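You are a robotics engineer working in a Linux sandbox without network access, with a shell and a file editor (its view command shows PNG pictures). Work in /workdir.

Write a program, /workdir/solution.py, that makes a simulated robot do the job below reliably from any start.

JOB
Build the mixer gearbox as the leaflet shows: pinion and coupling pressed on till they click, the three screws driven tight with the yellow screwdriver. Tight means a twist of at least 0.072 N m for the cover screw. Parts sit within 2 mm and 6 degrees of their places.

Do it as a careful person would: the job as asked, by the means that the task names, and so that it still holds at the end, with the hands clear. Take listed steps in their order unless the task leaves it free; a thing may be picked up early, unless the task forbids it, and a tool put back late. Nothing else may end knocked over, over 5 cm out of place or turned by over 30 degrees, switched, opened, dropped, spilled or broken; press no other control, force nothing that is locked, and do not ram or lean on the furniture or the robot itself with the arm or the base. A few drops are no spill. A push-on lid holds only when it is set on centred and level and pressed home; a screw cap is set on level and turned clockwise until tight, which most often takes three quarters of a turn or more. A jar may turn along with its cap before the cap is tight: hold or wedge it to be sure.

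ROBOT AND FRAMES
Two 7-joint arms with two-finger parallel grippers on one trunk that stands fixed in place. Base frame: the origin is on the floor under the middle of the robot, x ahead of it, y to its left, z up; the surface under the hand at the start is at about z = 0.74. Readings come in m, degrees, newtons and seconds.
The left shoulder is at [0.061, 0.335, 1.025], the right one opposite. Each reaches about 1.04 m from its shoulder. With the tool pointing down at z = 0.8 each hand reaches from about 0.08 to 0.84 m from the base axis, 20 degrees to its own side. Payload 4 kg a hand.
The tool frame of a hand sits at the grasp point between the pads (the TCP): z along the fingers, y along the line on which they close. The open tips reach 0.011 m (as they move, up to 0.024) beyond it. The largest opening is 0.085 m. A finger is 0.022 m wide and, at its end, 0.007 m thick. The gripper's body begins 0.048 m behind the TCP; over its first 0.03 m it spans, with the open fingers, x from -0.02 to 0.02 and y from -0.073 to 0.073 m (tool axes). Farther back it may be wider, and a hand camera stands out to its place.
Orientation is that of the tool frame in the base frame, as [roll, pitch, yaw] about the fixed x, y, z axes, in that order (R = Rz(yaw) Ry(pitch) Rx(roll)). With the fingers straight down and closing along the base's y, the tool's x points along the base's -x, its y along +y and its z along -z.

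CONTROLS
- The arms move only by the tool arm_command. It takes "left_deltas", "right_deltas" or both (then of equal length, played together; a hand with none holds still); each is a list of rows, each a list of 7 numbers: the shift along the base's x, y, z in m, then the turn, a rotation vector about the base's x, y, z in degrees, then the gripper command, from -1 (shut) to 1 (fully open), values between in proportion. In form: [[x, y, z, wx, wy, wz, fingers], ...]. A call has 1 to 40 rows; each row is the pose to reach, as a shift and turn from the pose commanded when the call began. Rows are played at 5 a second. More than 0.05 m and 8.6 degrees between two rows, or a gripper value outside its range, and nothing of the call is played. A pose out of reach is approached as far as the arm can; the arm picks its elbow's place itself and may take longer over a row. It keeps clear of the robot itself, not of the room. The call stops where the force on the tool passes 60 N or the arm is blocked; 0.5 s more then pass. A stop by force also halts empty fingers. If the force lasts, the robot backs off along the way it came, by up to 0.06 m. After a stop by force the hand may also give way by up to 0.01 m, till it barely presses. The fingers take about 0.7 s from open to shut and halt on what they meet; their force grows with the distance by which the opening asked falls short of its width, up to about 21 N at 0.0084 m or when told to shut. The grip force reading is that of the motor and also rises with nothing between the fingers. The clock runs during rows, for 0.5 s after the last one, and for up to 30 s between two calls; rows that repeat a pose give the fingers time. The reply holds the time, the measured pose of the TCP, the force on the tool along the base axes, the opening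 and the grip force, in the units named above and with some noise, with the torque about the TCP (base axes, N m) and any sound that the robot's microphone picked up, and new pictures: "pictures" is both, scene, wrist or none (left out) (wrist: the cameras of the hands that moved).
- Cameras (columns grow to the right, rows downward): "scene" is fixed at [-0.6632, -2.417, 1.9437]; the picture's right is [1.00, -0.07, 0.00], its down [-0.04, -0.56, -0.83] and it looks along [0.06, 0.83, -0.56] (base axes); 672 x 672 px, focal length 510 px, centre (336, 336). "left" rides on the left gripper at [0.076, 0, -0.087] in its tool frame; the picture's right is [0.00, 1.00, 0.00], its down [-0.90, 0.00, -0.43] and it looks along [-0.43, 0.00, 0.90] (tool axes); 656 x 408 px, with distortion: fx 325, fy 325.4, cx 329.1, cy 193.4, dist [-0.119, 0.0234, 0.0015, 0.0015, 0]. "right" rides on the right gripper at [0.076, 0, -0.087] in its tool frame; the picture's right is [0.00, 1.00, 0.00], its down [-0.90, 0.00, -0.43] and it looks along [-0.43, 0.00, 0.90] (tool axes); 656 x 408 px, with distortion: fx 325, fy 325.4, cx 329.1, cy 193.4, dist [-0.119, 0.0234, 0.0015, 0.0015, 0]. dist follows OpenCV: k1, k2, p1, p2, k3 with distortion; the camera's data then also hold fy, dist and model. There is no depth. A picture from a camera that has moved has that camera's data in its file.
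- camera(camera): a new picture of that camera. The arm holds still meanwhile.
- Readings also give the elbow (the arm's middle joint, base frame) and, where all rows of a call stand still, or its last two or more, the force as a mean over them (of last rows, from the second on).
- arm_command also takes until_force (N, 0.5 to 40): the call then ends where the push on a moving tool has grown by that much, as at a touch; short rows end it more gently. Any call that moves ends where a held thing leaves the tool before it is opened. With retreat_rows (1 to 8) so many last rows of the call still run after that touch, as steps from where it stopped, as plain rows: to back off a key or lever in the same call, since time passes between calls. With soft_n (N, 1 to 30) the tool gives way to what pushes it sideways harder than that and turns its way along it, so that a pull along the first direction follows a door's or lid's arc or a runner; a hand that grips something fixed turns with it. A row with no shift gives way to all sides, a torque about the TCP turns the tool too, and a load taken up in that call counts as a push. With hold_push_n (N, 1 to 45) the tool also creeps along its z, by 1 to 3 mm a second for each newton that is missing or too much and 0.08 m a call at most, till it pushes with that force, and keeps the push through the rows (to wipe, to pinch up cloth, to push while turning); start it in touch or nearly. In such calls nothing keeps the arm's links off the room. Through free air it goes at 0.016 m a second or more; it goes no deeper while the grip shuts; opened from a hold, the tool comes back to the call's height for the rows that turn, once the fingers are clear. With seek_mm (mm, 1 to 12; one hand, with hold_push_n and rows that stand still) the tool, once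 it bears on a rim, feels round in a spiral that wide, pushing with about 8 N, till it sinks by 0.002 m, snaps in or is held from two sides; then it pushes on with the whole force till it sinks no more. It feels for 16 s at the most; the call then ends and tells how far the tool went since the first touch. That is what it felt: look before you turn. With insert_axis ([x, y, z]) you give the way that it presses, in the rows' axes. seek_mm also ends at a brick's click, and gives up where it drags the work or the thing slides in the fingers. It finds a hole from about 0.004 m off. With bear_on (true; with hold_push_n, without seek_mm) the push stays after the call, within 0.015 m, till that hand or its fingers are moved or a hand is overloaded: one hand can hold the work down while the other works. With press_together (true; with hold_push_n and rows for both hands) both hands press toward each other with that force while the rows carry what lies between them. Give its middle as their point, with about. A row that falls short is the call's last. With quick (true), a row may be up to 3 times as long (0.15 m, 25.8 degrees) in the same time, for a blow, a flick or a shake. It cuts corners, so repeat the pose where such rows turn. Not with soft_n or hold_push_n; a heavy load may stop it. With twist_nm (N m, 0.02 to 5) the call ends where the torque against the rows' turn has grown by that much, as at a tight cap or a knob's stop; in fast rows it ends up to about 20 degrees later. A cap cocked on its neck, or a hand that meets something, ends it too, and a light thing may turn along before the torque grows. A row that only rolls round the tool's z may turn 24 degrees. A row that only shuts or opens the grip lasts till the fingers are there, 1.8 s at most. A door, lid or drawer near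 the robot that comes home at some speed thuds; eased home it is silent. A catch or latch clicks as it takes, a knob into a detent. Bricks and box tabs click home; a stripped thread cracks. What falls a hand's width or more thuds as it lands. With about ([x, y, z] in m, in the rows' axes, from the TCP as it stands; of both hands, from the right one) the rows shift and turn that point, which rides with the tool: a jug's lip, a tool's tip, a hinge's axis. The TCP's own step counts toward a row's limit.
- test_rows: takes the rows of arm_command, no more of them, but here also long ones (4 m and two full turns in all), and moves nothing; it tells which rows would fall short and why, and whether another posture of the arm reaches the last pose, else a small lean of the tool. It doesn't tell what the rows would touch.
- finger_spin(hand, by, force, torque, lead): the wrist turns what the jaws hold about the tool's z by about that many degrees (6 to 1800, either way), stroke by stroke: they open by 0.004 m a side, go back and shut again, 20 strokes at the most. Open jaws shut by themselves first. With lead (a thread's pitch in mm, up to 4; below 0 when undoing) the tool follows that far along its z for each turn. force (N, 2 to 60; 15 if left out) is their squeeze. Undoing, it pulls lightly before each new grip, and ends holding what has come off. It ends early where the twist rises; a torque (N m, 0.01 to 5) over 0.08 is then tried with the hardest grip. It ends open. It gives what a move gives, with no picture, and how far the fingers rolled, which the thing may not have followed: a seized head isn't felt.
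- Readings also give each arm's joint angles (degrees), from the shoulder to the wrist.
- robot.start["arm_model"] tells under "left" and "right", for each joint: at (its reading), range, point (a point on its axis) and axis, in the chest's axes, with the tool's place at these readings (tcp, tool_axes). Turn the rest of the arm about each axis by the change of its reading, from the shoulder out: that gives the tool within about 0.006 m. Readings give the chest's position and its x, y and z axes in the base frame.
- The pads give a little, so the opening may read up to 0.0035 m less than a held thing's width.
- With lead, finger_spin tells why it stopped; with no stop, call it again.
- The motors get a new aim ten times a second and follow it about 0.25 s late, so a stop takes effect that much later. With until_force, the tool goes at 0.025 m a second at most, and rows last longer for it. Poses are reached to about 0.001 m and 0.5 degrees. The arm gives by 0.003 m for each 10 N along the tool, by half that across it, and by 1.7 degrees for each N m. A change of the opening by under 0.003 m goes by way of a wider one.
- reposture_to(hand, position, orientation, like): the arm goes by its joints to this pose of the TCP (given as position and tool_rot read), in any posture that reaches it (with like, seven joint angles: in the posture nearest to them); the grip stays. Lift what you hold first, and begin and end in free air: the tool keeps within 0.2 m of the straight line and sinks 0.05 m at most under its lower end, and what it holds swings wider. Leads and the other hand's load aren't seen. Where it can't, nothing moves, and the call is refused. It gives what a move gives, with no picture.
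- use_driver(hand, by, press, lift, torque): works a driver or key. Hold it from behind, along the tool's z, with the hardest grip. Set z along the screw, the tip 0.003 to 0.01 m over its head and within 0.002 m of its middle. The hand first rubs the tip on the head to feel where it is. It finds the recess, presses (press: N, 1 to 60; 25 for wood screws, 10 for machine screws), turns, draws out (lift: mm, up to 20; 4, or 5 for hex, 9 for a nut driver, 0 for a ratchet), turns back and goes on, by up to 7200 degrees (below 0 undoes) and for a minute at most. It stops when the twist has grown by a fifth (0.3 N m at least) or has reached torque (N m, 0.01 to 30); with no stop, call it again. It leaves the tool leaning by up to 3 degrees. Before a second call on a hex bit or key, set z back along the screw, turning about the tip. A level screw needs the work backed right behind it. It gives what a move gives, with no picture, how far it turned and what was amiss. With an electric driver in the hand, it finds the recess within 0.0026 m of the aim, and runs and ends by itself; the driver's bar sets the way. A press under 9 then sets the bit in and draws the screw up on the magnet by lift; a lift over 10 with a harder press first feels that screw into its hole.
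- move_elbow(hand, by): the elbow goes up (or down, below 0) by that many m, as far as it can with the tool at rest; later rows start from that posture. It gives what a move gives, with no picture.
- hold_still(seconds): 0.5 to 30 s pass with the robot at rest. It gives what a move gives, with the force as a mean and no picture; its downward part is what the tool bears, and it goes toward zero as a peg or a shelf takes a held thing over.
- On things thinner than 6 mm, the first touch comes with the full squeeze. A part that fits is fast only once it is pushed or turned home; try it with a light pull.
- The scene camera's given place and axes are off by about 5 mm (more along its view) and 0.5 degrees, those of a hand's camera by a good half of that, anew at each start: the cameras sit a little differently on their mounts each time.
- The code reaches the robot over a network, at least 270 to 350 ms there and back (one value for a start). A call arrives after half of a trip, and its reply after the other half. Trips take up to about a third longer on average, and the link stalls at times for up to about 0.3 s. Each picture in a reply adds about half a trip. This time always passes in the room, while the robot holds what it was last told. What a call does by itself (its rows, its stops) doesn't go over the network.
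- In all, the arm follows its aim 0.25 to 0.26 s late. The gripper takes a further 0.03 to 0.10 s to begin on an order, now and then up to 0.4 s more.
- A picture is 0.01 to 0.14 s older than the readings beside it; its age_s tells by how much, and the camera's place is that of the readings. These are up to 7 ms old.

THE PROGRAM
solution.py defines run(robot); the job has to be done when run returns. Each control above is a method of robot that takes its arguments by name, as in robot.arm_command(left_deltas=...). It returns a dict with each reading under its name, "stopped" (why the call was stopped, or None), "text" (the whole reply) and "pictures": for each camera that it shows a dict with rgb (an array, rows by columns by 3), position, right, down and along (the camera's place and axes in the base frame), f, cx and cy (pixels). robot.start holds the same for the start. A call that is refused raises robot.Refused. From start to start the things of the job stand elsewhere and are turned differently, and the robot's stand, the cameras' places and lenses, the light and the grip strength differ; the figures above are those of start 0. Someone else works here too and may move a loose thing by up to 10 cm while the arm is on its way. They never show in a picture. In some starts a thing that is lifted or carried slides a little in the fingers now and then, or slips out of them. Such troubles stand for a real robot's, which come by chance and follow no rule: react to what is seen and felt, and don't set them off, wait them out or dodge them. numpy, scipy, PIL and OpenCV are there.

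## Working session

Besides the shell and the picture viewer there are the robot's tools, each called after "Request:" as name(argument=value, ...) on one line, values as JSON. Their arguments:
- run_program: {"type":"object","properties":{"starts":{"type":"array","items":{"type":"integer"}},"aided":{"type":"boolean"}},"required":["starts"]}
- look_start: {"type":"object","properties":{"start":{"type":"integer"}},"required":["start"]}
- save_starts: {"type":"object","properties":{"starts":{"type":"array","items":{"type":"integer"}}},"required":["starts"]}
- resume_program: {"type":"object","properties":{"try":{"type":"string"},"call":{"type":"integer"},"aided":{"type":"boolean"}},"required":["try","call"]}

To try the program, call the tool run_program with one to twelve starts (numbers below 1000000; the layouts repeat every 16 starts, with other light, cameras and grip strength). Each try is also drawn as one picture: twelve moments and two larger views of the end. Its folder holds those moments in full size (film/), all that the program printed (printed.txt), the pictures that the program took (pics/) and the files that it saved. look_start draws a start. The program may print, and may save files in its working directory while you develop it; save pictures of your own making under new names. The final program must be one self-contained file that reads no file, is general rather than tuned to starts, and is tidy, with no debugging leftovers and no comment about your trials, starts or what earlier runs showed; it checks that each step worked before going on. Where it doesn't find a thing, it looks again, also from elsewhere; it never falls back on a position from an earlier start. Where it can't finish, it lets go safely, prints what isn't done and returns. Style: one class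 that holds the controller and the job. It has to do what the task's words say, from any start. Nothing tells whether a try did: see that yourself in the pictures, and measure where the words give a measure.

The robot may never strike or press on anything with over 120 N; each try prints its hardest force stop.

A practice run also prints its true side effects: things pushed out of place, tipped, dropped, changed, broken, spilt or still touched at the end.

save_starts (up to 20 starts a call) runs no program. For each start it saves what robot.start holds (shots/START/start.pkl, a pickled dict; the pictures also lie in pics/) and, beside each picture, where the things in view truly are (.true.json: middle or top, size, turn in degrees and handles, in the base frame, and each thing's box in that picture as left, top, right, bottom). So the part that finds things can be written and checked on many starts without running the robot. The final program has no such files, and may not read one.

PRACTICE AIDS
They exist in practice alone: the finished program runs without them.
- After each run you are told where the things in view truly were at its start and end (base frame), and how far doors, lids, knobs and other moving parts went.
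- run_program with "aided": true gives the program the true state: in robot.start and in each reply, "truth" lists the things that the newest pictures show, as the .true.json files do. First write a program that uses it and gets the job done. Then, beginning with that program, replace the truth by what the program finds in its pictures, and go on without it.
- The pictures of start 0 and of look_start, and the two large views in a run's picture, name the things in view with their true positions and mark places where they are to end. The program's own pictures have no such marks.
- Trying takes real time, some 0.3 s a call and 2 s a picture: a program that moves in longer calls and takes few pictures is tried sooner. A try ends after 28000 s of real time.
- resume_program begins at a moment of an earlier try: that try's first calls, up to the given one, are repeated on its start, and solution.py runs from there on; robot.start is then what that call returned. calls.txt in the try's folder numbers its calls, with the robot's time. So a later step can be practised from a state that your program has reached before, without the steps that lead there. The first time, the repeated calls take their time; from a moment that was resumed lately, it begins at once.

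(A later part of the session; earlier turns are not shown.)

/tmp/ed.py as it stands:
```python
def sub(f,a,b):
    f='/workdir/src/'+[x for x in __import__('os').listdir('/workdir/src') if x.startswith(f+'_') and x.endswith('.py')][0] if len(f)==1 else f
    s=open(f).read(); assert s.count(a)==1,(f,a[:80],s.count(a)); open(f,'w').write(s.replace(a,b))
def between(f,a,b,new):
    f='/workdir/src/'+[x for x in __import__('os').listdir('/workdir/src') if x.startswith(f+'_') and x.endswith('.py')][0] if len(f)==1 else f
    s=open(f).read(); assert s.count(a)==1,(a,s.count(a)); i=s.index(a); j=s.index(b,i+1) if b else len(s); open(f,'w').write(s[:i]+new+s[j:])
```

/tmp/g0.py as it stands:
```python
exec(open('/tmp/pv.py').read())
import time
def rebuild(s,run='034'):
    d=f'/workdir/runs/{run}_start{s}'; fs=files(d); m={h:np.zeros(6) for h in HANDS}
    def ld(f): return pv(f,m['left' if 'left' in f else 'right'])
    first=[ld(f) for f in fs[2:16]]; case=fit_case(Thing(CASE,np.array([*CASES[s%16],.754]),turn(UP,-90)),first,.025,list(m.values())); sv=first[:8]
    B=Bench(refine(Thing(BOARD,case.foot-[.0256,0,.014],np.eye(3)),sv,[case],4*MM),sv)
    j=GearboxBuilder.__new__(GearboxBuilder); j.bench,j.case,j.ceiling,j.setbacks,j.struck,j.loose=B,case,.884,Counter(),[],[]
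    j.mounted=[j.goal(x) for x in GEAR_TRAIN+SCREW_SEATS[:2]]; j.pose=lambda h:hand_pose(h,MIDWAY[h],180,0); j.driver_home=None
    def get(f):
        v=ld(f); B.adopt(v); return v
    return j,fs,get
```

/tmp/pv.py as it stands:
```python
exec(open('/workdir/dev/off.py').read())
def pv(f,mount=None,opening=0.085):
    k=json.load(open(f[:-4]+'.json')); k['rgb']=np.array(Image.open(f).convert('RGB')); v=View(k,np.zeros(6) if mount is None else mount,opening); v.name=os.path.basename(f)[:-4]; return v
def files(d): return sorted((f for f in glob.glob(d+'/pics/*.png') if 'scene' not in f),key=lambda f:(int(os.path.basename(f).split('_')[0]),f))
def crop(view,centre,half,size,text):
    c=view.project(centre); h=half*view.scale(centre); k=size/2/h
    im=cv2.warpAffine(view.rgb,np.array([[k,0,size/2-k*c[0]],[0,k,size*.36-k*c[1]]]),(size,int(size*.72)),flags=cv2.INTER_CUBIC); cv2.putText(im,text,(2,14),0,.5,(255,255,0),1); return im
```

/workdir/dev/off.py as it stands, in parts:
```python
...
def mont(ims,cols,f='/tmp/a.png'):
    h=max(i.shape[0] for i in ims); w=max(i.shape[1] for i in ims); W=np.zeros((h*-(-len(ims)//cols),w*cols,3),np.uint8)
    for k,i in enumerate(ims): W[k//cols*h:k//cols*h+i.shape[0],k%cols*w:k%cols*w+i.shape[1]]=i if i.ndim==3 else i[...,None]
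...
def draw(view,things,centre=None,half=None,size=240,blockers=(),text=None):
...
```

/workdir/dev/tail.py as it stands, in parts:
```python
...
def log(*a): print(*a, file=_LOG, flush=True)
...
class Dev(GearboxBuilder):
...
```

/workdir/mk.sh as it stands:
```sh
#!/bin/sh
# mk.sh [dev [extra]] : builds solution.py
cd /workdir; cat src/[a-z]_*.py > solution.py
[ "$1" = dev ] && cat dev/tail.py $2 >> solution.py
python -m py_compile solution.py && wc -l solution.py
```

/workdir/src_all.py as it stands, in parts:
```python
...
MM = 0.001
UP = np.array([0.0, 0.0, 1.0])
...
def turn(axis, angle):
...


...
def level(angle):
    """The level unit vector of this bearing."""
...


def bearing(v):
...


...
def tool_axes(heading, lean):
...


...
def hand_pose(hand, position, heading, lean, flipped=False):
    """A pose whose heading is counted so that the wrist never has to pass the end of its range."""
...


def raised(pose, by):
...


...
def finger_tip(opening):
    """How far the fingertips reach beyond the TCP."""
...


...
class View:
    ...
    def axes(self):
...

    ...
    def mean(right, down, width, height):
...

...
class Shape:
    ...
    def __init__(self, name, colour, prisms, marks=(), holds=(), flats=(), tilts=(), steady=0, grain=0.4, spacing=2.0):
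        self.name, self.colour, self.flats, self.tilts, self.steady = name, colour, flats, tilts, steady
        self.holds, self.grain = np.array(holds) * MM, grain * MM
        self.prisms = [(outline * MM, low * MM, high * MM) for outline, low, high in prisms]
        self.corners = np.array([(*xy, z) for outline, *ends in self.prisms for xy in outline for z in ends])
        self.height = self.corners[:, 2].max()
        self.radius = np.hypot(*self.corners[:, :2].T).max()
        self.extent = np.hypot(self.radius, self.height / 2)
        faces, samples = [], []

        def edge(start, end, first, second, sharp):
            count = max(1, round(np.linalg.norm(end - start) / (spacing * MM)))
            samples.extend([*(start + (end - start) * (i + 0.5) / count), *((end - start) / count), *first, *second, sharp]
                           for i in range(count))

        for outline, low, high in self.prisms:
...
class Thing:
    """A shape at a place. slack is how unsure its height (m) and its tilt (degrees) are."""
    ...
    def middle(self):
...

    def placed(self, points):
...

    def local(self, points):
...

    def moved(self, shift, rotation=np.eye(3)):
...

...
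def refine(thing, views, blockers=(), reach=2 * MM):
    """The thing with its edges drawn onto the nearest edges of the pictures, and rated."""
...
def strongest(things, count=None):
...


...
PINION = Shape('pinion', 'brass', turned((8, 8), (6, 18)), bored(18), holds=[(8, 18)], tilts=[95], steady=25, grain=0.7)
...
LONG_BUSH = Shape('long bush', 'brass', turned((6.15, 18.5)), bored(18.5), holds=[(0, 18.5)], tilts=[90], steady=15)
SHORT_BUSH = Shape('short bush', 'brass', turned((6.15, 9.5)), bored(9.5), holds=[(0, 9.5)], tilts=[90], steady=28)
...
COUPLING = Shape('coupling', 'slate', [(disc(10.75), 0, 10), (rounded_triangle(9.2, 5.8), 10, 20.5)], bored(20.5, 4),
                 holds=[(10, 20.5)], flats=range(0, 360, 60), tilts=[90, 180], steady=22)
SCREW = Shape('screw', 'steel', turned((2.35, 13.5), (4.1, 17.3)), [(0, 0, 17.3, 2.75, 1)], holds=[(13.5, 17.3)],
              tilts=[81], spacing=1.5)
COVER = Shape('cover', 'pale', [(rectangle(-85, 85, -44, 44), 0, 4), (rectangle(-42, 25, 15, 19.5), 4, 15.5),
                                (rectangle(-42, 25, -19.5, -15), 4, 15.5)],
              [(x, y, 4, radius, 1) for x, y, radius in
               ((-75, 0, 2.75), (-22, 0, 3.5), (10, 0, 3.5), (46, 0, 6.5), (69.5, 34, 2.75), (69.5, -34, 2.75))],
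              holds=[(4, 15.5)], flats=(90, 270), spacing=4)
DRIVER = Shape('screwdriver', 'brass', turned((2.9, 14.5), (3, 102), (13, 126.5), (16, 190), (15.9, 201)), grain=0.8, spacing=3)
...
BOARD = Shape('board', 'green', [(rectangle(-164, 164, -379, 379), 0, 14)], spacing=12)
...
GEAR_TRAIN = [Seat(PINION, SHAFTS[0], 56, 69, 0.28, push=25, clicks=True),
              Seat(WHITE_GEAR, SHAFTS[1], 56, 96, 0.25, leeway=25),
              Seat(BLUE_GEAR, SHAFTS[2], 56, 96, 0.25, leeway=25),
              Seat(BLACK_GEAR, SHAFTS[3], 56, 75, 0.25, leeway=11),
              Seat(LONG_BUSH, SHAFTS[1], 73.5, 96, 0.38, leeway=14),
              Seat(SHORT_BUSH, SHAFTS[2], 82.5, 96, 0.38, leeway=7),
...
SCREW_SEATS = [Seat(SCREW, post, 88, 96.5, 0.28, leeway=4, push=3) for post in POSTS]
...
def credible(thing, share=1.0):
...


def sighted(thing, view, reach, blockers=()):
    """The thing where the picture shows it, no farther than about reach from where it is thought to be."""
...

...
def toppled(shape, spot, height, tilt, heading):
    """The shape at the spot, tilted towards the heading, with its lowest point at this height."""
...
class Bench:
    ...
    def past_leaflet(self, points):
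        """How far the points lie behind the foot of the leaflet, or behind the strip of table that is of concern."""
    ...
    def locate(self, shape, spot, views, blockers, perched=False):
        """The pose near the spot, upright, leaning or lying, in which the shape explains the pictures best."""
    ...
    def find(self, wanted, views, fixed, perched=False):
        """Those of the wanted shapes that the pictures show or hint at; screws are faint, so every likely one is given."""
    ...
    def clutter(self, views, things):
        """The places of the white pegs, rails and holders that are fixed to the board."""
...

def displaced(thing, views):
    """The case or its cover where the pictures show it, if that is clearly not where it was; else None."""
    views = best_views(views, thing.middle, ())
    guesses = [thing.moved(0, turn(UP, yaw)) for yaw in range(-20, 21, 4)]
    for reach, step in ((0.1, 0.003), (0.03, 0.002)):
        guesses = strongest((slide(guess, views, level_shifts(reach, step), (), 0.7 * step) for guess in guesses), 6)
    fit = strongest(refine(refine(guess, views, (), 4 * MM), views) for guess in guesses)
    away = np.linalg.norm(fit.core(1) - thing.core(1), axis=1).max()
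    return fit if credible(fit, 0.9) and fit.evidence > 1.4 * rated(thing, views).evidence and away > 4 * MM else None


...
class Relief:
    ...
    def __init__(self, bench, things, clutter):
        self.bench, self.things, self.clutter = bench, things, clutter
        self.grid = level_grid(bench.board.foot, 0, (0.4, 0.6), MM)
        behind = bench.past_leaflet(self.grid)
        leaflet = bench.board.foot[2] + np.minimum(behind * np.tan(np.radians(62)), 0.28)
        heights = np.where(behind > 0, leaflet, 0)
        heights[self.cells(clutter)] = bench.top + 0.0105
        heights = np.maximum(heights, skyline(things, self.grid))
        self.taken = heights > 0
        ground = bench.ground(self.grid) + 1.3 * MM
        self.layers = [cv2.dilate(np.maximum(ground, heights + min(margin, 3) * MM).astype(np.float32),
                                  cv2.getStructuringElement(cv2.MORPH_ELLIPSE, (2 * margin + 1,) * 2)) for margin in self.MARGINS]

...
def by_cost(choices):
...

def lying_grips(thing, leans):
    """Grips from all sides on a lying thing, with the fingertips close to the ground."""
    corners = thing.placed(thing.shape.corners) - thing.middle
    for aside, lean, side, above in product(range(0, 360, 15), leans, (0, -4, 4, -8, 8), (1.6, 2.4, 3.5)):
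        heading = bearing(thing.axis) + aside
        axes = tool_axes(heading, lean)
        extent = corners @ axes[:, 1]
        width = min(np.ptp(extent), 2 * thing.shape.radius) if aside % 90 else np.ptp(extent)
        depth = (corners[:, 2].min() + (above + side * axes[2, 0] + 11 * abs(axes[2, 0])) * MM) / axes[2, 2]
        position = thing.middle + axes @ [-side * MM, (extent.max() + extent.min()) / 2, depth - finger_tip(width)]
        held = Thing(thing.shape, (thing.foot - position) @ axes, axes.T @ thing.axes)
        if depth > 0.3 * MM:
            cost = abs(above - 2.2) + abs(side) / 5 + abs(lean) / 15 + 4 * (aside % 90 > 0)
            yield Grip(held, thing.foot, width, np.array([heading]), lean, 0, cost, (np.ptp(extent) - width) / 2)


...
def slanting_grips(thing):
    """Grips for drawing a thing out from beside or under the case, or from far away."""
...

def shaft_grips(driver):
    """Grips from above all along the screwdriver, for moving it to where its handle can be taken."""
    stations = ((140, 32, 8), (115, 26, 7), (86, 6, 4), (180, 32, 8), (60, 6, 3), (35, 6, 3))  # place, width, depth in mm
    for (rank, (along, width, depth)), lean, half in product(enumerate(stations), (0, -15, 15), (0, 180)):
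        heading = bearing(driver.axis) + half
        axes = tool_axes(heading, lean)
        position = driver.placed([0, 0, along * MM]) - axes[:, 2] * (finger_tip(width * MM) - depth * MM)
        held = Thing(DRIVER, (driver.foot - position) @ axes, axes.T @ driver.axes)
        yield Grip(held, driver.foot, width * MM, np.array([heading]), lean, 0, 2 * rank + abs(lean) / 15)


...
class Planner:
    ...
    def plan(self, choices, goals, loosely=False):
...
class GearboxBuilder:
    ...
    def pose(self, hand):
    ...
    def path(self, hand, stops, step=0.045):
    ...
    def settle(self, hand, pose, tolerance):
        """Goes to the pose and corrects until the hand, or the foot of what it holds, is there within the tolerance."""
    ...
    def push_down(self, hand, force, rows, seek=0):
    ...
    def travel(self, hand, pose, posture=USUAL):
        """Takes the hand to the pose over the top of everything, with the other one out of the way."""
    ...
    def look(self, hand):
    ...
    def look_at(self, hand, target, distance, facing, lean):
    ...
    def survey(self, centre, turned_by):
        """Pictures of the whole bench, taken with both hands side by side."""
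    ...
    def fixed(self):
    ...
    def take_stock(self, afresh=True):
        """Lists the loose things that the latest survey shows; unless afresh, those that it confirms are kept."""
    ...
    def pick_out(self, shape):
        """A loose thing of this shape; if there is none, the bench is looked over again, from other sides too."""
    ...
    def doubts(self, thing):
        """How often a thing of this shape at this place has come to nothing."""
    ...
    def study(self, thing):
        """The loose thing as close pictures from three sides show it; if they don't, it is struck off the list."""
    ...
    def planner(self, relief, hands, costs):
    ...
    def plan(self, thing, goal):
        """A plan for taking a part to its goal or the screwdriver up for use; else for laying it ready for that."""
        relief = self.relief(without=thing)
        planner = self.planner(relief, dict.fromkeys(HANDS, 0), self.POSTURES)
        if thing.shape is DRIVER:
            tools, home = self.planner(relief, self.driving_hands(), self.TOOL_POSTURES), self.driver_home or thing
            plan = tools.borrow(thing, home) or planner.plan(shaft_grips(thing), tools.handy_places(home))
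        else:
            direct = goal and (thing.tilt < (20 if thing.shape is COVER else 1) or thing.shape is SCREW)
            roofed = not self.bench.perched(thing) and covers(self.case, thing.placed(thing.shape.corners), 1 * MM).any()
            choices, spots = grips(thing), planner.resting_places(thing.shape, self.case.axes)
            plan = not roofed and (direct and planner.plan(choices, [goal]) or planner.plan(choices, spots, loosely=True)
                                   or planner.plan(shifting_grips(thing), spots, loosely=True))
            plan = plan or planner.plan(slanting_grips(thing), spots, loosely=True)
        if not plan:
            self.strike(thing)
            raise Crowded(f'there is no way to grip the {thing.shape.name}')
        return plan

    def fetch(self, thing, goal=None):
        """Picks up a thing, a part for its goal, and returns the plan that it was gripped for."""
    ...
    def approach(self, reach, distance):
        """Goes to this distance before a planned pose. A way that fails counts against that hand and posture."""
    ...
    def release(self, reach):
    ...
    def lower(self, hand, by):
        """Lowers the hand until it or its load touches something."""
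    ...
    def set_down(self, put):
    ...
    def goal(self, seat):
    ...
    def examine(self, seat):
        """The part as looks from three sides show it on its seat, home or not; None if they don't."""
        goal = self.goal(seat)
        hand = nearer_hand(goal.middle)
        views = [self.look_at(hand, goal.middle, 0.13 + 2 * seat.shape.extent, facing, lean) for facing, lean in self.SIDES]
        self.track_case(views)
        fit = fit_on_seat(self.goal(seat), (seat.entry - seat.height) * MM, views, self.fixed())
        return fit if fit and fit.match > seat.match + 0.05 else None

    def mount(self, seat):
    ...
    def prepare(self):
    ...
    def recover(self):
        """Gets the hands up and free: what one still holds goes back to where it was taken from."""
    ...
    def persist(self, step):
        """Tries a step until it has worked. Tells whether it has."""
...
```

View /tmp/a.png

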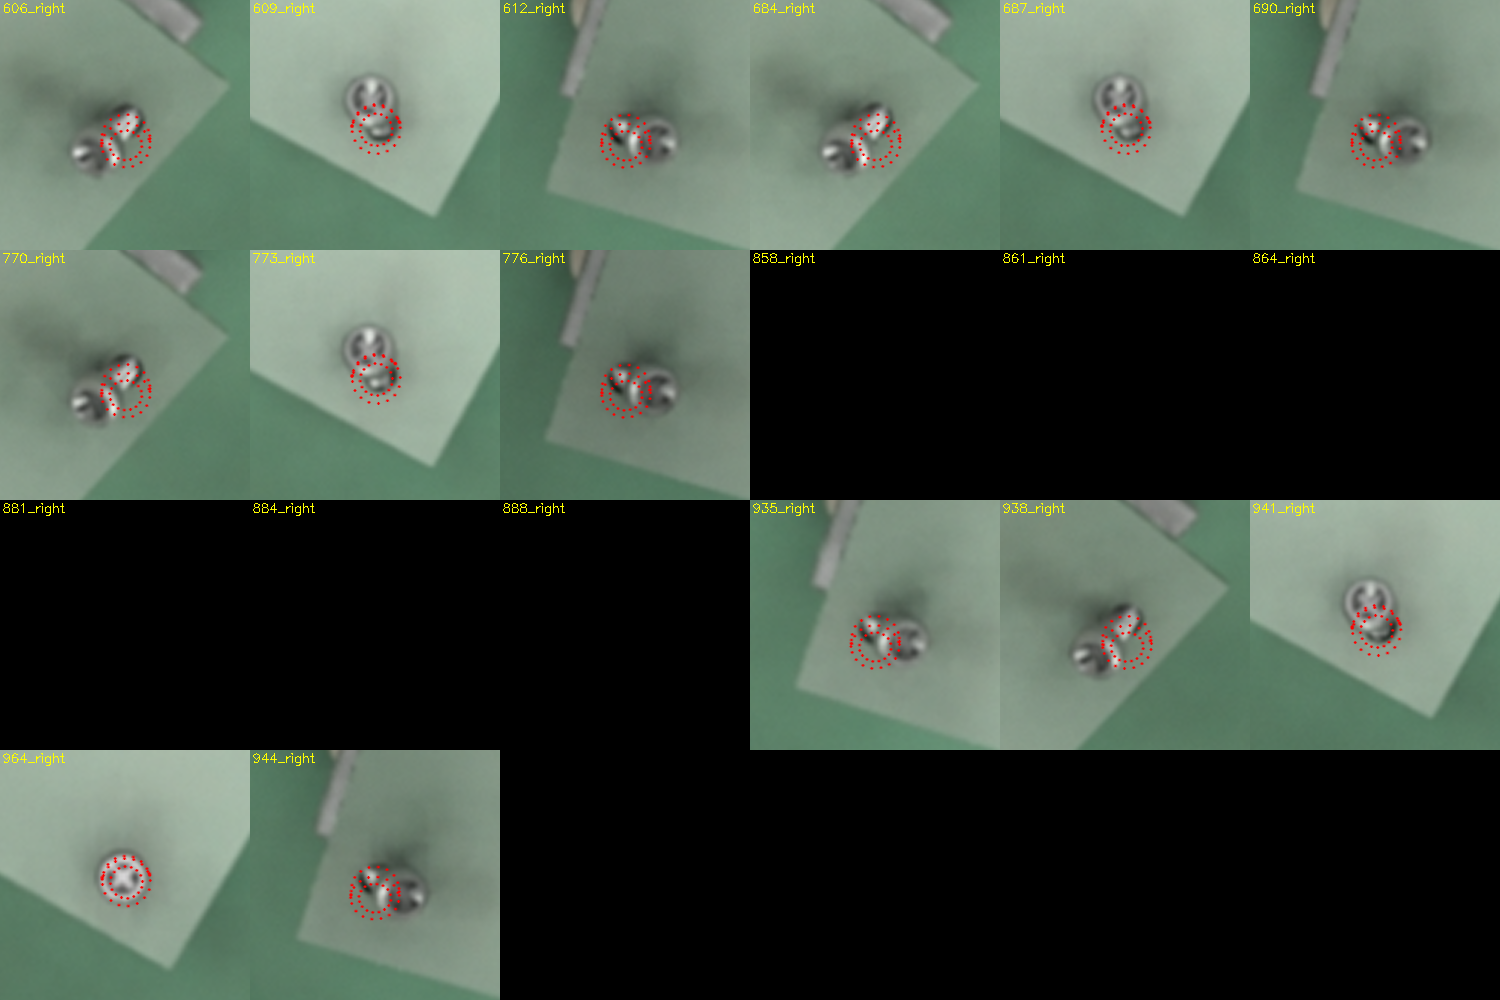

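View /tmp/b.png

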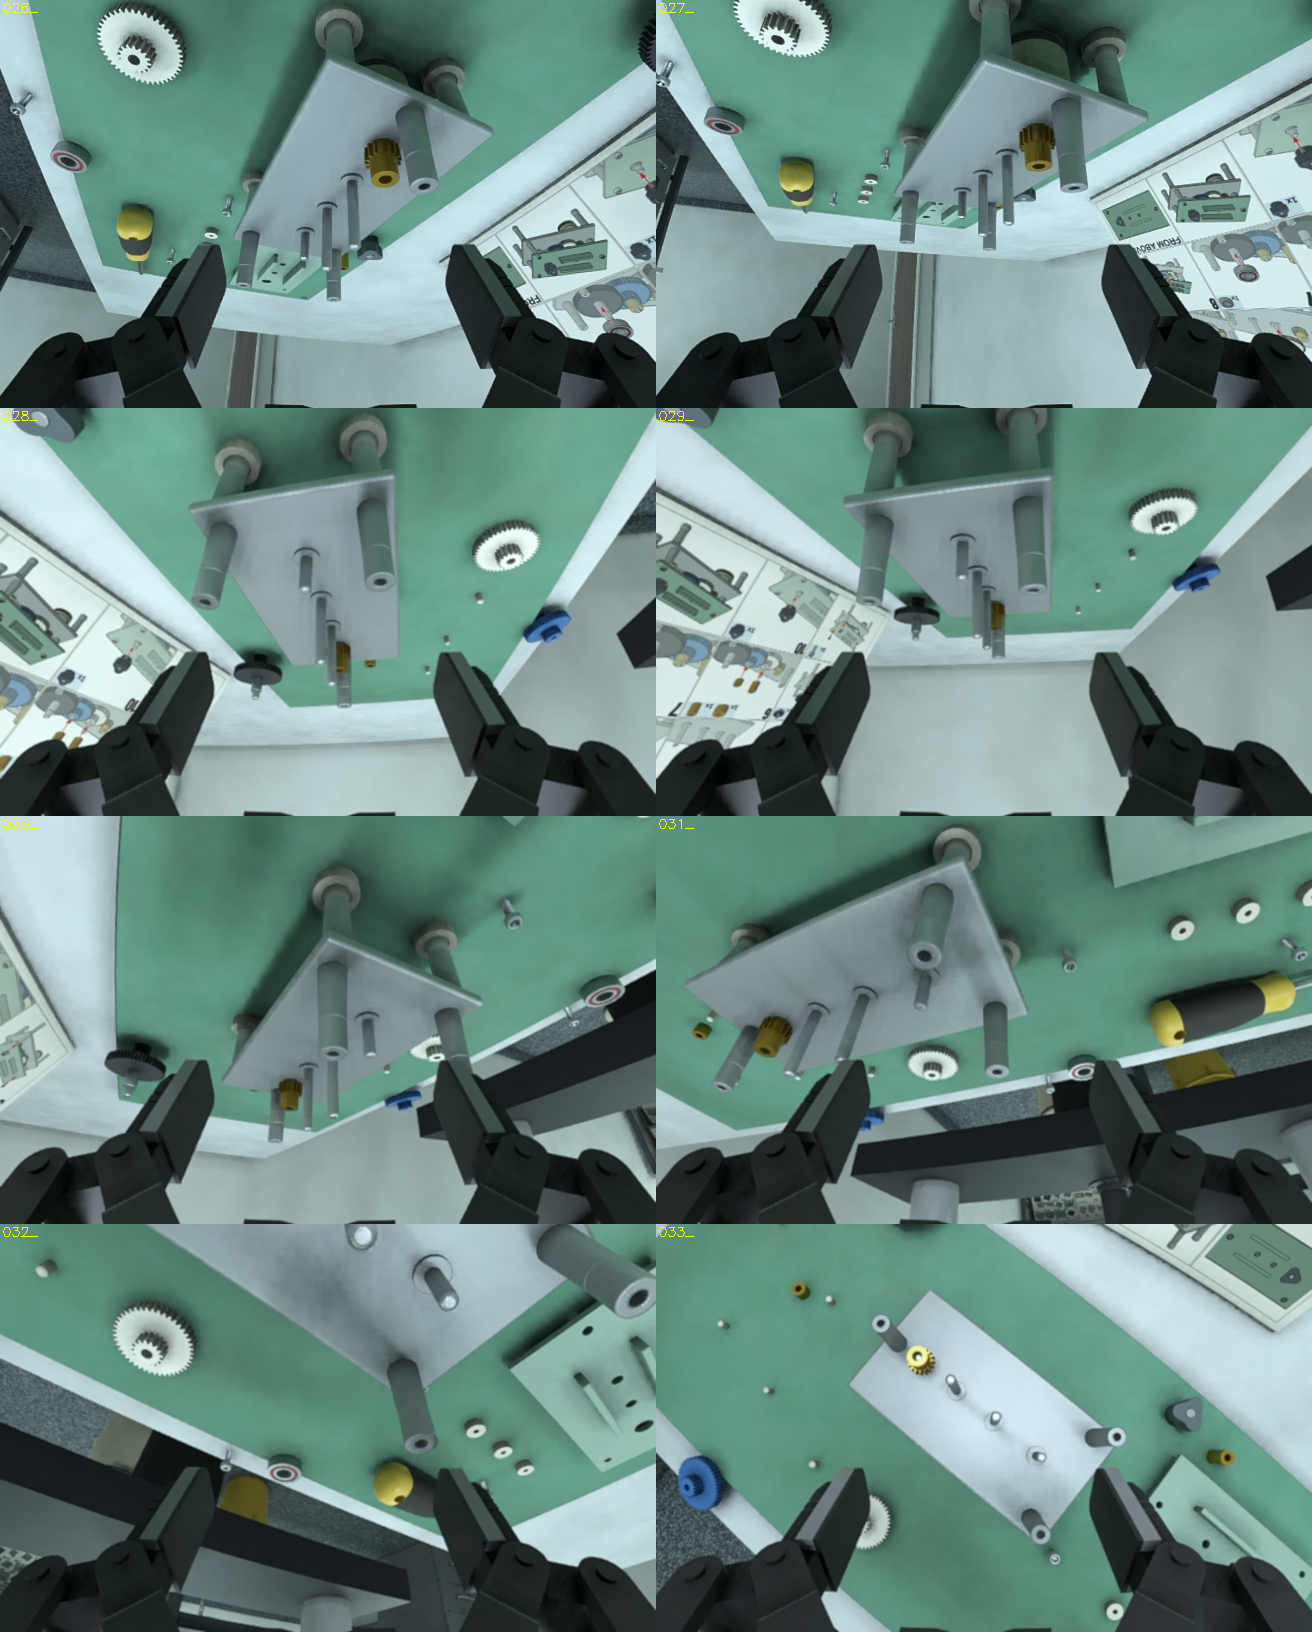

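```bash
cd /workdir; cp -r src /tmp/src_034; cat > /tmp/e4.py <<'E'
exec(open('/tmp/ed.py').read())
sub('e','''def displaced(thing, views):''','''def fit_cocked(goal, views, blockers):
    """The screw as the pictures show it leaning in the mouth of its hole; None if they don't."""
    guesses = (replace(goal.moved((4 * UP + 2 * level(way)) * MM, turn(level(way + 90), 25)), slack=(1 * MM, 5))
               for way in range(0, 360, 30))
    fits = (refine(refine(guess, views, blockers), views, blockers) for guess in guesses)
    return strongest(fit for fit in fits if credible(fit, 1.2) and fit.middle[2] > goal.middle[2] + 2.5 * MM)


def displaced(thing, views):''')
sub('g','''        return fit if fit and fit.match > seat.match + 0.05 else None
''','''        if fit and fit.match > seat.match + 0.05:
            return fit
        fit = seat.shape is SCREW and fit_cocked(self.goal(seat), views, self.fixed())
        return fit if fit and self.doubts(fit) < 3 else None
''')
sub('c','''        self.radius = np.hypot(*self.corners[:, :2].T).max()
''','''        radii = np.hypot(*self.corners[:, :2].T)
        self.radius = radii.max()
        self.belly = self.corners[radii > 0.99 * self.radius, 2].mean()  # the height at which it is widest
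''')
sub('f','''def lying_grips(thing, leans):''','''def lying_grips(thing, leans, asides=range(0, 360, 15), sides=(0, -4, 4, -8, 8)):''')
sub('f','''    corners = thing.placed(thing.shape.corners) - thing.middle
    for aside, lean, side, above in product(range(0, 360, 15), leans, (0, -4, 4, -8, 8), (1.6, 2.4, 3.5)):''','''    centre = thing.placed(thing.shape.belly * UP)
    corners = thing.placed(thing.shape.corners) - centre
    for aside, lean, side, above in product(asides, leans, sides, (1.6, 2.4, 3.5)):''')
sub('f','''        position = thing.middle + axes @ [-side * MM, (extent''','''        position = centre + axes @ [-side * MM, (extent''')
sub('f','''def shaft_grips(driver):''','''def gutter_grips(thing, board):
    """Grips with the jaws closing along the board's far edge, for a thing that lies between it and the leaflet."""
    aside = bearing(board.axes[:, 0]) - bearing(thing.axis)
    return by_cost(lying_grips(thing, range(-35, 36, 5), (aside, aside + 180), range(-9, 10))) if thing.tilt > 60 else []


def shaft_grips(driver):''')
sub('f','''        behind = bench.past_leaflet(self.grid)
        leaflet = bench.board.foot[2] + np.minimum(behind * np.tan(np.radians(62)), 0.28)''','''        behind = bench.past_leaflet(self.grid) - 4 * MM
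        leaflet = bench.board.foot[2] + np.minimum(behind * np.tan(np.radians(63.5)), 0.28)''')
sub('g','''            plan = plan or planner.plan(slanting_grips(thing), spots, loosely=True)
''','''            plan = (plan or planner.plan(slanting_grips(thing), spots, loosely=True)
                    or planner.plan(gutter_grips(thing, self.bench.board), spots, loosely=True))
''')
E
python /tmp/e4.py
cat > /tmp/g3.py <<'E'
exec(open('/tmp/g0.py').read())
cv2.setNumThreads(1)
j,fs,get=rebuild(1024); B=j.bench; sv=[get(f) for f in fs[-11:-3]]; st=[get(f) for f in fs[-3:]]
j.loose=B.find([DRIVER,COUPLING],sv,j.fixed()); j.clutter=B.clutter(sv,j.fixed()+j.loose); base=list(j.loose)
t=B.locate(SCREW,np.array([.796,-.1173,.7442]),st,j.fixed())
def tr(t,name):
    j.loose=base+[t]; t0=time.time()
    try:
        p=j.plan(t,j.goal(SCREW_SEATS[2]) if t.shape is SCREW else None); print(name,p.take.hand,p.take.pose.round(4),p.take.slanting,'open %.0f w %.1f'%(p.take.opening*1000,p.grip.width*1000),'belly',p.grip.held.placed(t.shape.belly*UP)*1000,'tip %.1f'%(finger_tip(p.grip.width)*1000),'%.0fs'%(time.time()-t0),flush=True)
    except Crowded: print(name,'none %.0fs'%(time.time()-t0),flush=True)
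tr(t,'real')
for sh,tl,x,hd in ((SCREW,81,.793,0),(SCREW,81,.798,90),(SCREW,81,.786,80),(SCREW,81,.793,130),(SHORT_BUSH,90,.797,70),(LONG_BUSH,90,.797,90),(PINION,95,.795,80)): tr(toppled(sh,np.array([x,-.117,0]),B.top-.014,tl,hd),f'{sh.name} {x} {hd}')
E
cat > /tmp/g4.py <<'E'
exec(open('/tmp/g0.py').read())
cv2.setNumThreads(1)
j,fs,get=rebuild(1032); F={os.path.basename(f)[:-4]:f for f in fs}; G=lambda *ns:[get(F['%03d_right'%n]) for n in ns]; j.clutter=np.zeros((0,3))
seat=SCREW_SEATS[2]; goal=j.goal(seat); ims=[]
for ns in ((606,609,612),(684,687,690),(770,773,776),(935,938,941),(964,)):
    vs=G(*ns); t=fit_cocked(goal,vs,j.fixed()); print(ns,t and ((t.middle-goal.middle)*1000,round(t.tilt),round(bearing(t.axis)),t.match,t.evidence))
    if t:
        p=j.plan(t,goal); print('   ',p.take.hand,p.take.pose.round(3),p.put.pose.round(3),p.goal is goal); s=sighted(replace(t,slack=Thing.slack),G(944)[0],6*MM,j.fixed()); print('    hover',s.match,s.evidence,(s.middle-t.middle)*1000)
        ims+=[draw(v,t,half=.022,size=250,text=v.name,blockers=j.fixed()) for v in vs]
mont(ims,6)
n=0
for d in sorted(glob.glob('/workdir/runs/02[5-9]_*')):
    fs=[f for f in sorted(glob.glob(d+'/v_*examine*.pkl'))]
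    for f in fs[::3]:
        i=int(os.path.basename(f)[2:5]); k=lv(d,i); cov=[t for t in k.mounted if t.shape is COVER]
        if len(k.mounted) not in (7,8,9,10): continue
        vs=[lv(d,i+a) for a in range(3)]; j.case=k.case; bl=[k.case]+k.mounted+([] if cov else [j.goal(GEAR_TRAIN[-1])])
        for s in SCREW_SEATS[max(0,len(k.mounted)-8):]:
            t=fit_cocked(j.goal(s),vs,bl); n+=1
            if t: print('HIT',d[-11:],i,len(k.mounted),t.match,t.evidence,t.tilt)
print('empty holes tried',n)
E
(timeout 150 python /tmp/g3.py > /tmp/o1.txt 2>&1 & timeout 150 python /tmp/g4.py; wait); cat /tmp/o1.txt
```

```text
(606, 609, 612) (array([1.5556, 0.8123, 4.8876]), 30, 46, np.float64(0.44614544404714246), np.float64(6.84482859915922))
    right [  0.464  -0.11    0.881 225.585 -30.   ] [  0.452  -0.118   0.878 180.      0.401] True
    hover 0.42025107570384307 3.774283509815099 [ 0.0588 -0.0705 -0.    ]
(684, 687, 690) (array([2.3341, 0.4824, 4.4666]), 28, 56, np.float64(0.45990057133984785), np.float64(7.130751198110733))
    right [  0.465  -0.108   0.881 236.214 -25.   ] [  0.455  -0.118   0.879 180.      2.767] True
    hover 0.4054671790896312 3.5525246447759207 [ 0.0189  0.0675 -0.    ]
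(770, 773, 776) (array([2.1987, 0.4338, 4.7445]), 29, 56, np.float64(0.45526269373028533), np.float64(7.052146997303687))
    right [  0.465  -0.108   0.881 236.405 -25.   ] [  0.454  -0.118   0.879 180.      3.661] True
    hover 0.4061140055058531 3.5769974679039027 [-0.0543  0.1716 -0.    ]
(935, 938, 941) (array([1.6173, 1.0107, 4.8154]), 30, 45, np.float64(0.4379264079998755), np.float64(6.5753539428295795))
    right [  0.464  -0.11    0.881 224.633 -30.   ] [  0.452  -0.118   0.878 180.      0.334] True
    hover 0.41719666199723315 3.738111629834734 [ 0.11   -0.3231 -0.    ]
(964,) (array([ 0.2474, -0.8895,  4.0625]), 22, 87, np.float64(0.5162979215738467), np.float64(4.565384470351845))
    right [  0.456  -0.109   0.881 267.014 -20.   ] [  0.455  -0.118   0.879 180.      2.079] True
    hover 0.45455212027224384 4.063039504172758 [ 3.2443  1.3257 -0.    ]
empty holes tried 78
real right [  0.7866  -0.1187   0.7688 179.9895  20.    ] False open 26 w 8.2 belly [-5.      1.4385 23.3558] tip 24.3 3s
screw 0.793 0 none 2s
screw 0.798 90 none 2s
screw 0.786 80 right [  0.7868  -0.1168   0.7698 179.9895  20.    ] False open 32 w 8.2 belly [-8.     -6.3665 22.9123] tip 24.3 2s
screw 0.793 130 right [  0.788   -0.1159   0.7698 175.      20.    ] False open 31 w 8.2 belly [-8.     -4.0915 22.9123] tip 24.3 1s
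short bush 0.797 70 right [  0.789   -0.117    0.769  179.9895  20.    ] False open 27 w 12.3 belly [-0.      0.     23.4675] tip 24.3 2s
long bush 0.797 90 right [  0.789   -0.117    0.7689 180.      20.    ] False open 33 w 18.5 belly [ 0.      0.     23.3684] tip 24.2 1s
pinion 0.795 80 right [  0.7877  -0.1172   0.7697 179.9895  20.    ] False open 34 w 16.0 belly [-1.      4.7123 21.6087] tip 24.3 3s
```

View /tmp/a.png

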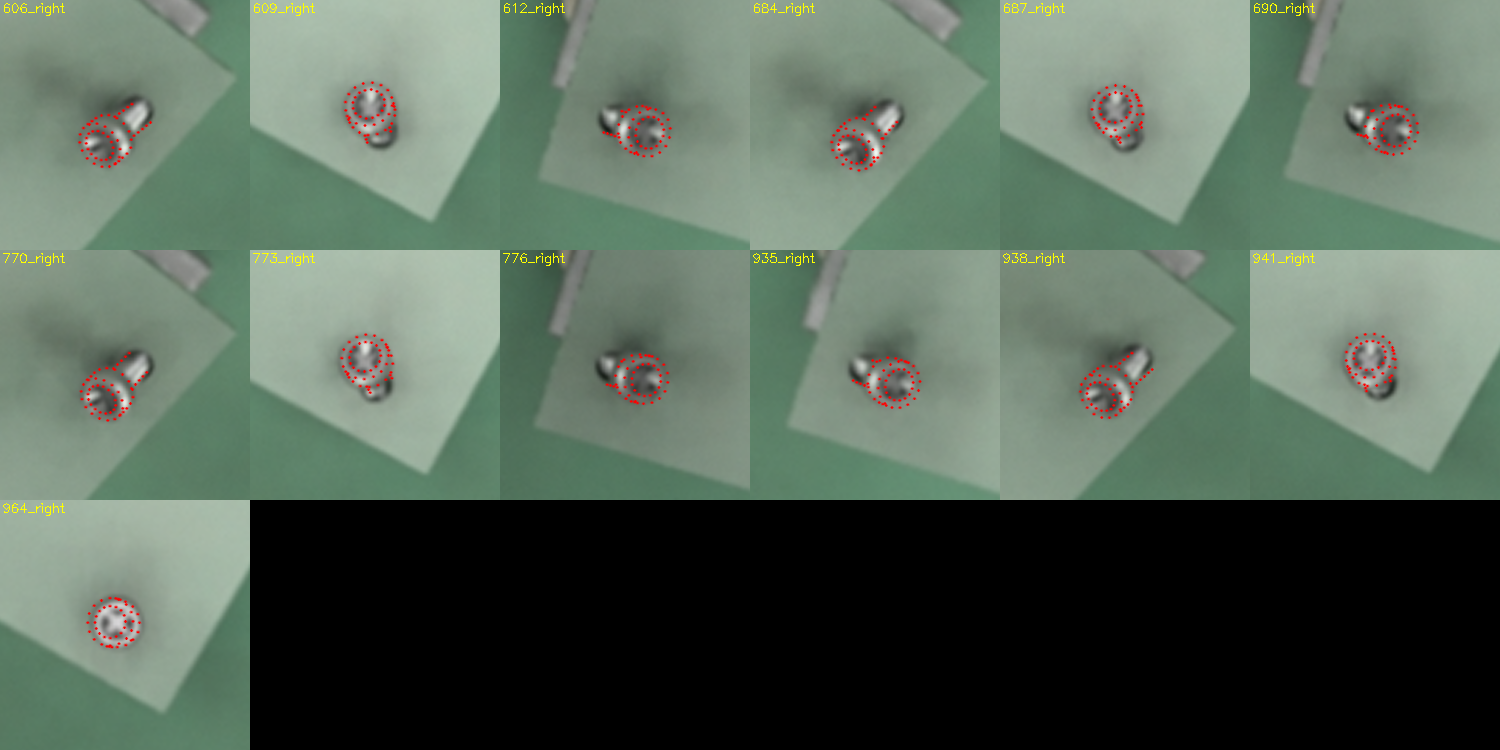

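```bash
cd /workdir; cat > dev/x6.py <<'E'

Dev.ATTEMPTS = 3
def _tr(s, *names):
    log('TRUTH', [(q['name'], q['centre'], q['tilt']) for q in s.truth if q['name'] in names])
def _build(s):
    s.prepare(); x, y = np.round(s.case.foot[:2], 2)
    if x > .58:
        for dy, dx in ((-.117, .184), (-.05, .18)):
            try:
                goal = s.goal(SCREW_SEATS[0]); p = s.fetch(s.pick_out(SCREW), goal); h = p.take.hand; held = s.holding[h].held
                spot = s.bench.board.placed([dx, dy * (1 if h == 'right' else -1), 0.006])
                pose = hand_pose(h, spot - tool_axes(180, 25) @ held.foot, 180, 25)
                s.travel(h, raised(pose, .03)); s.lower(h, .03); s.release(p.take); s.recover()
                s.views = s.survey(s.bench.board.foot + BOARD.height * UP, 0); s.take_stock(afresh=False)
                t = s.study(min((t for t in s.loose if t.shape is SCREW), key=lambda t: np.linalg.norm(t.middle - spot))); _tr(s, 'cover screw')
                if not t: continue
                log('local', s.bench.board.local(t.middle) * 1000, t.axis, s.bench.leaflet * 1000)
                p = s.fetch(t, None); s.set_down(p.put); s.look(p.put.hand); _tr(s, 'cover screw')
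            except Trouble as e:
                log('trouble', e); s.recover(); s.stale = False
    else:
        s.persist(partial(s.mount, GEAR_TRAIN[-1]))
        for seat, tilt in zip(SCREW_SEATS[::-1], (30, -32, 38)):
            try:
                goal = s.goal(seat); p = s.fetch(s.pick_out(SCREW), goal); h = p.put.hand; held = s.holding[h].held
                s.approach(p.put, .03); o = s.pose(h)[3:] + [0, tilt]
                pose = np.array([*goal.foot + 8.5 * MM * UP - tool_axes(*o) @ held.foot, *o])
                s.settle(h, raised(pose, .004), .5 * MM); s.push_down(h, 2, 6); s.release(p.put); s.offered.append(seat)
                s.look_at(h, goal.middle, 0.19, 180, 18); _tr(s, 'cover screw')
                log('result', s.persist(partial(s.mount, seat))); _tr(s, 'cover screw')
            except Trouble as e:
                log('trouble', e); s.recover()
Dev.build = _build
E
./mk.sh dev dev/x6.py
```

```text
2247 solution.py
```

Request:
run_program(starts=[1024,1032], aided=true)

```text
start 1024: the program ran to its end; ended at 323 s after 116 calls; force stops 0; side effects: none; picture: runs/035_start1024/film.png
truly, at the start (base frame, m): white gear middle [0.492, 0.011, 0.763], turned 68.0 degrees; blue gear middle [0.468, 0.285, 0.767], turned 115.0 degrees; black gear middle [0.583, 0.326, 0.78], turned -118.0 degrees; long bush middle [0.734, -0.055, 0.763], turned -89.0 degrees; ball bearing middle [0.43, 0.074, 0.745], turned -72.0 degrees; gearbox cover middle [0.641, -0.235, 0.772], turned 13.0 degrees; brass pinion middle [0.568, -0.083, 0.763], turned -55.0 degrees; cover screw middle [0.765, -0.139, 0.763], turned 7.0 degrees; cover screw middle [0.515, 0.065, 0.763], turned 179.0 degrees; cover screw middle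 [0.76, -0.204, 0.763], turned 28.0 degrees; drive coupling middle [0.462, 0.153, 0.764], turned 168.0 degrees; cross screwdriver middle [0.51, -0.265, 0.769], turned -90.0 degrees; gear case middle [0.64, 0.0, 0.802], turned -90.0 degrees; green work board middle [0.615, 0.0, 0.752], turned -90.0 degrees
truly, at the end (base frame, m): white gear middle [0.492, 0.011, 0.763], turned 68.0 degrees; blue gear middle [0.468, 0.285, 0.767], turned 115.0 degrees; black gear middle [0.583, 0.326, 0.78], turned -118.0 degrees; long bush middle [0.734, -0.055, 0.763], turned -89.0 degrees; short bush middle [0.709, 0.028, 0.759], turned -29.0 degrees; ball bearing middle [0.43, 0.074, 0.745], turned -72.0 degrees; gearbox cover middle [0.641, -0.235, 0.772], turned 13.0 degrees; brass pinion middle [0.568, -0.083, 0.763], turned -55.0 degrees; cover screw middle [0.498, -0.053, 0.763], turned 37.0 degrees; cover screw middle [0.793, 0.118, 0.743], turned 86.0 degrees; cover screw middle [0.788, -0.049, 0.749], turned 30.0 degrees; gear case middle [0.64, 0.0, 0.802], turned -90.0 degrees; green work board middle [0.615, 0.0, 0.752], turned -90.0 degrees; cross screwdriver middle [0.51, -0.265, 0.769], turned -90.0 degrees; leaflet middle [0.903, -0.073, 0.873], turned -91.0 degrees

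start 1032: the program ran to its end; ended at 397 s after 150 calls; force stops 0; side effects: none; picture: runs/035_start1032/film.png
truly, at the start (base frame, m): white gear middle [0.282, 0.004, 0.756], turned -164.0 degrees; blue gear middle [0.59, 0.177, 0.767], turned -63.0 degrees; black gear middle [0.275, 0.14, 0.765], turned 19.0 degrees; long bush middle [0.618, -0.084, 0.763], turned -145.0 degrees; short bush middle [0.399, -0.047, 0.759], turned -179.0 degrees; ball bearing middle [0.45, -0.21, 0.759], turned 92.0 degrees; gearbox cover middle [0.512, -0.238, 0.772], turned 33.0 degrees; brass pinion middle [0.552, 0.114, 0.763], turned 70.0 degrees; cover screw middle [0.32, -0.137, 0.763], turned -167.0 degrees; cover screw middle [0.584, -0.12, 0.763], turned -169.0 degrees; cover screw middle [0.302, -0.061, 0.763], turned -112.0 degrees; drive coupling middle [0.454, 0.068, 0.764], turned -79.0 degrees; gear case middle [0.49, -0.05, 0.802], turned -90.0 degrees; green work board middle [0.465, -0.05, 0.752], turned -90.0 degrees; cross screwdriver middle [0.36, -0.315, 0.769], turned -90.0 degrees
truly, at the end (base frame, m): white gear middle [0.282, 0.004, 0.756], turned -164.0 degrees; blue gear middle [0.59, 0.177, 0.767], turned -63.0 degrees; black gear middle [0.275, 0.14, 0.765], turned 19.0 degrees; long bush middle [0.618, -0.084, 0.763], turned -145.0 degrees; ball bearing middle [0.45, -0.21, 0.759], turned 92.0 degrees; gearbox cover middle [0.491, -0.051, 0.855], turned -90.0 degrees; brass pinion middle [0.552, 0.114, 0.763], turned 70.0 degrees; cover screw middle [0.32, -0.138, 0.763], turned -167.0 degrees; cover screw middle [0.604, -0.026, 0.757], turned 173.0 degrees; drive coupling middle [0.454, 0.068, 0.764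], turned -79.0 degrees; gear case middle [0.49, -0.051, 0.802], turned -90.0 degrees; leaflet middle [0.795, -0.095, 0.873], turned -101.0 degrees; green work board middle [0.465, -0.05, 0.752], turned -90.0 degrees; cross screwdriver middle [0.36, -0.315, 0.769], turned -90.0 degrees
```

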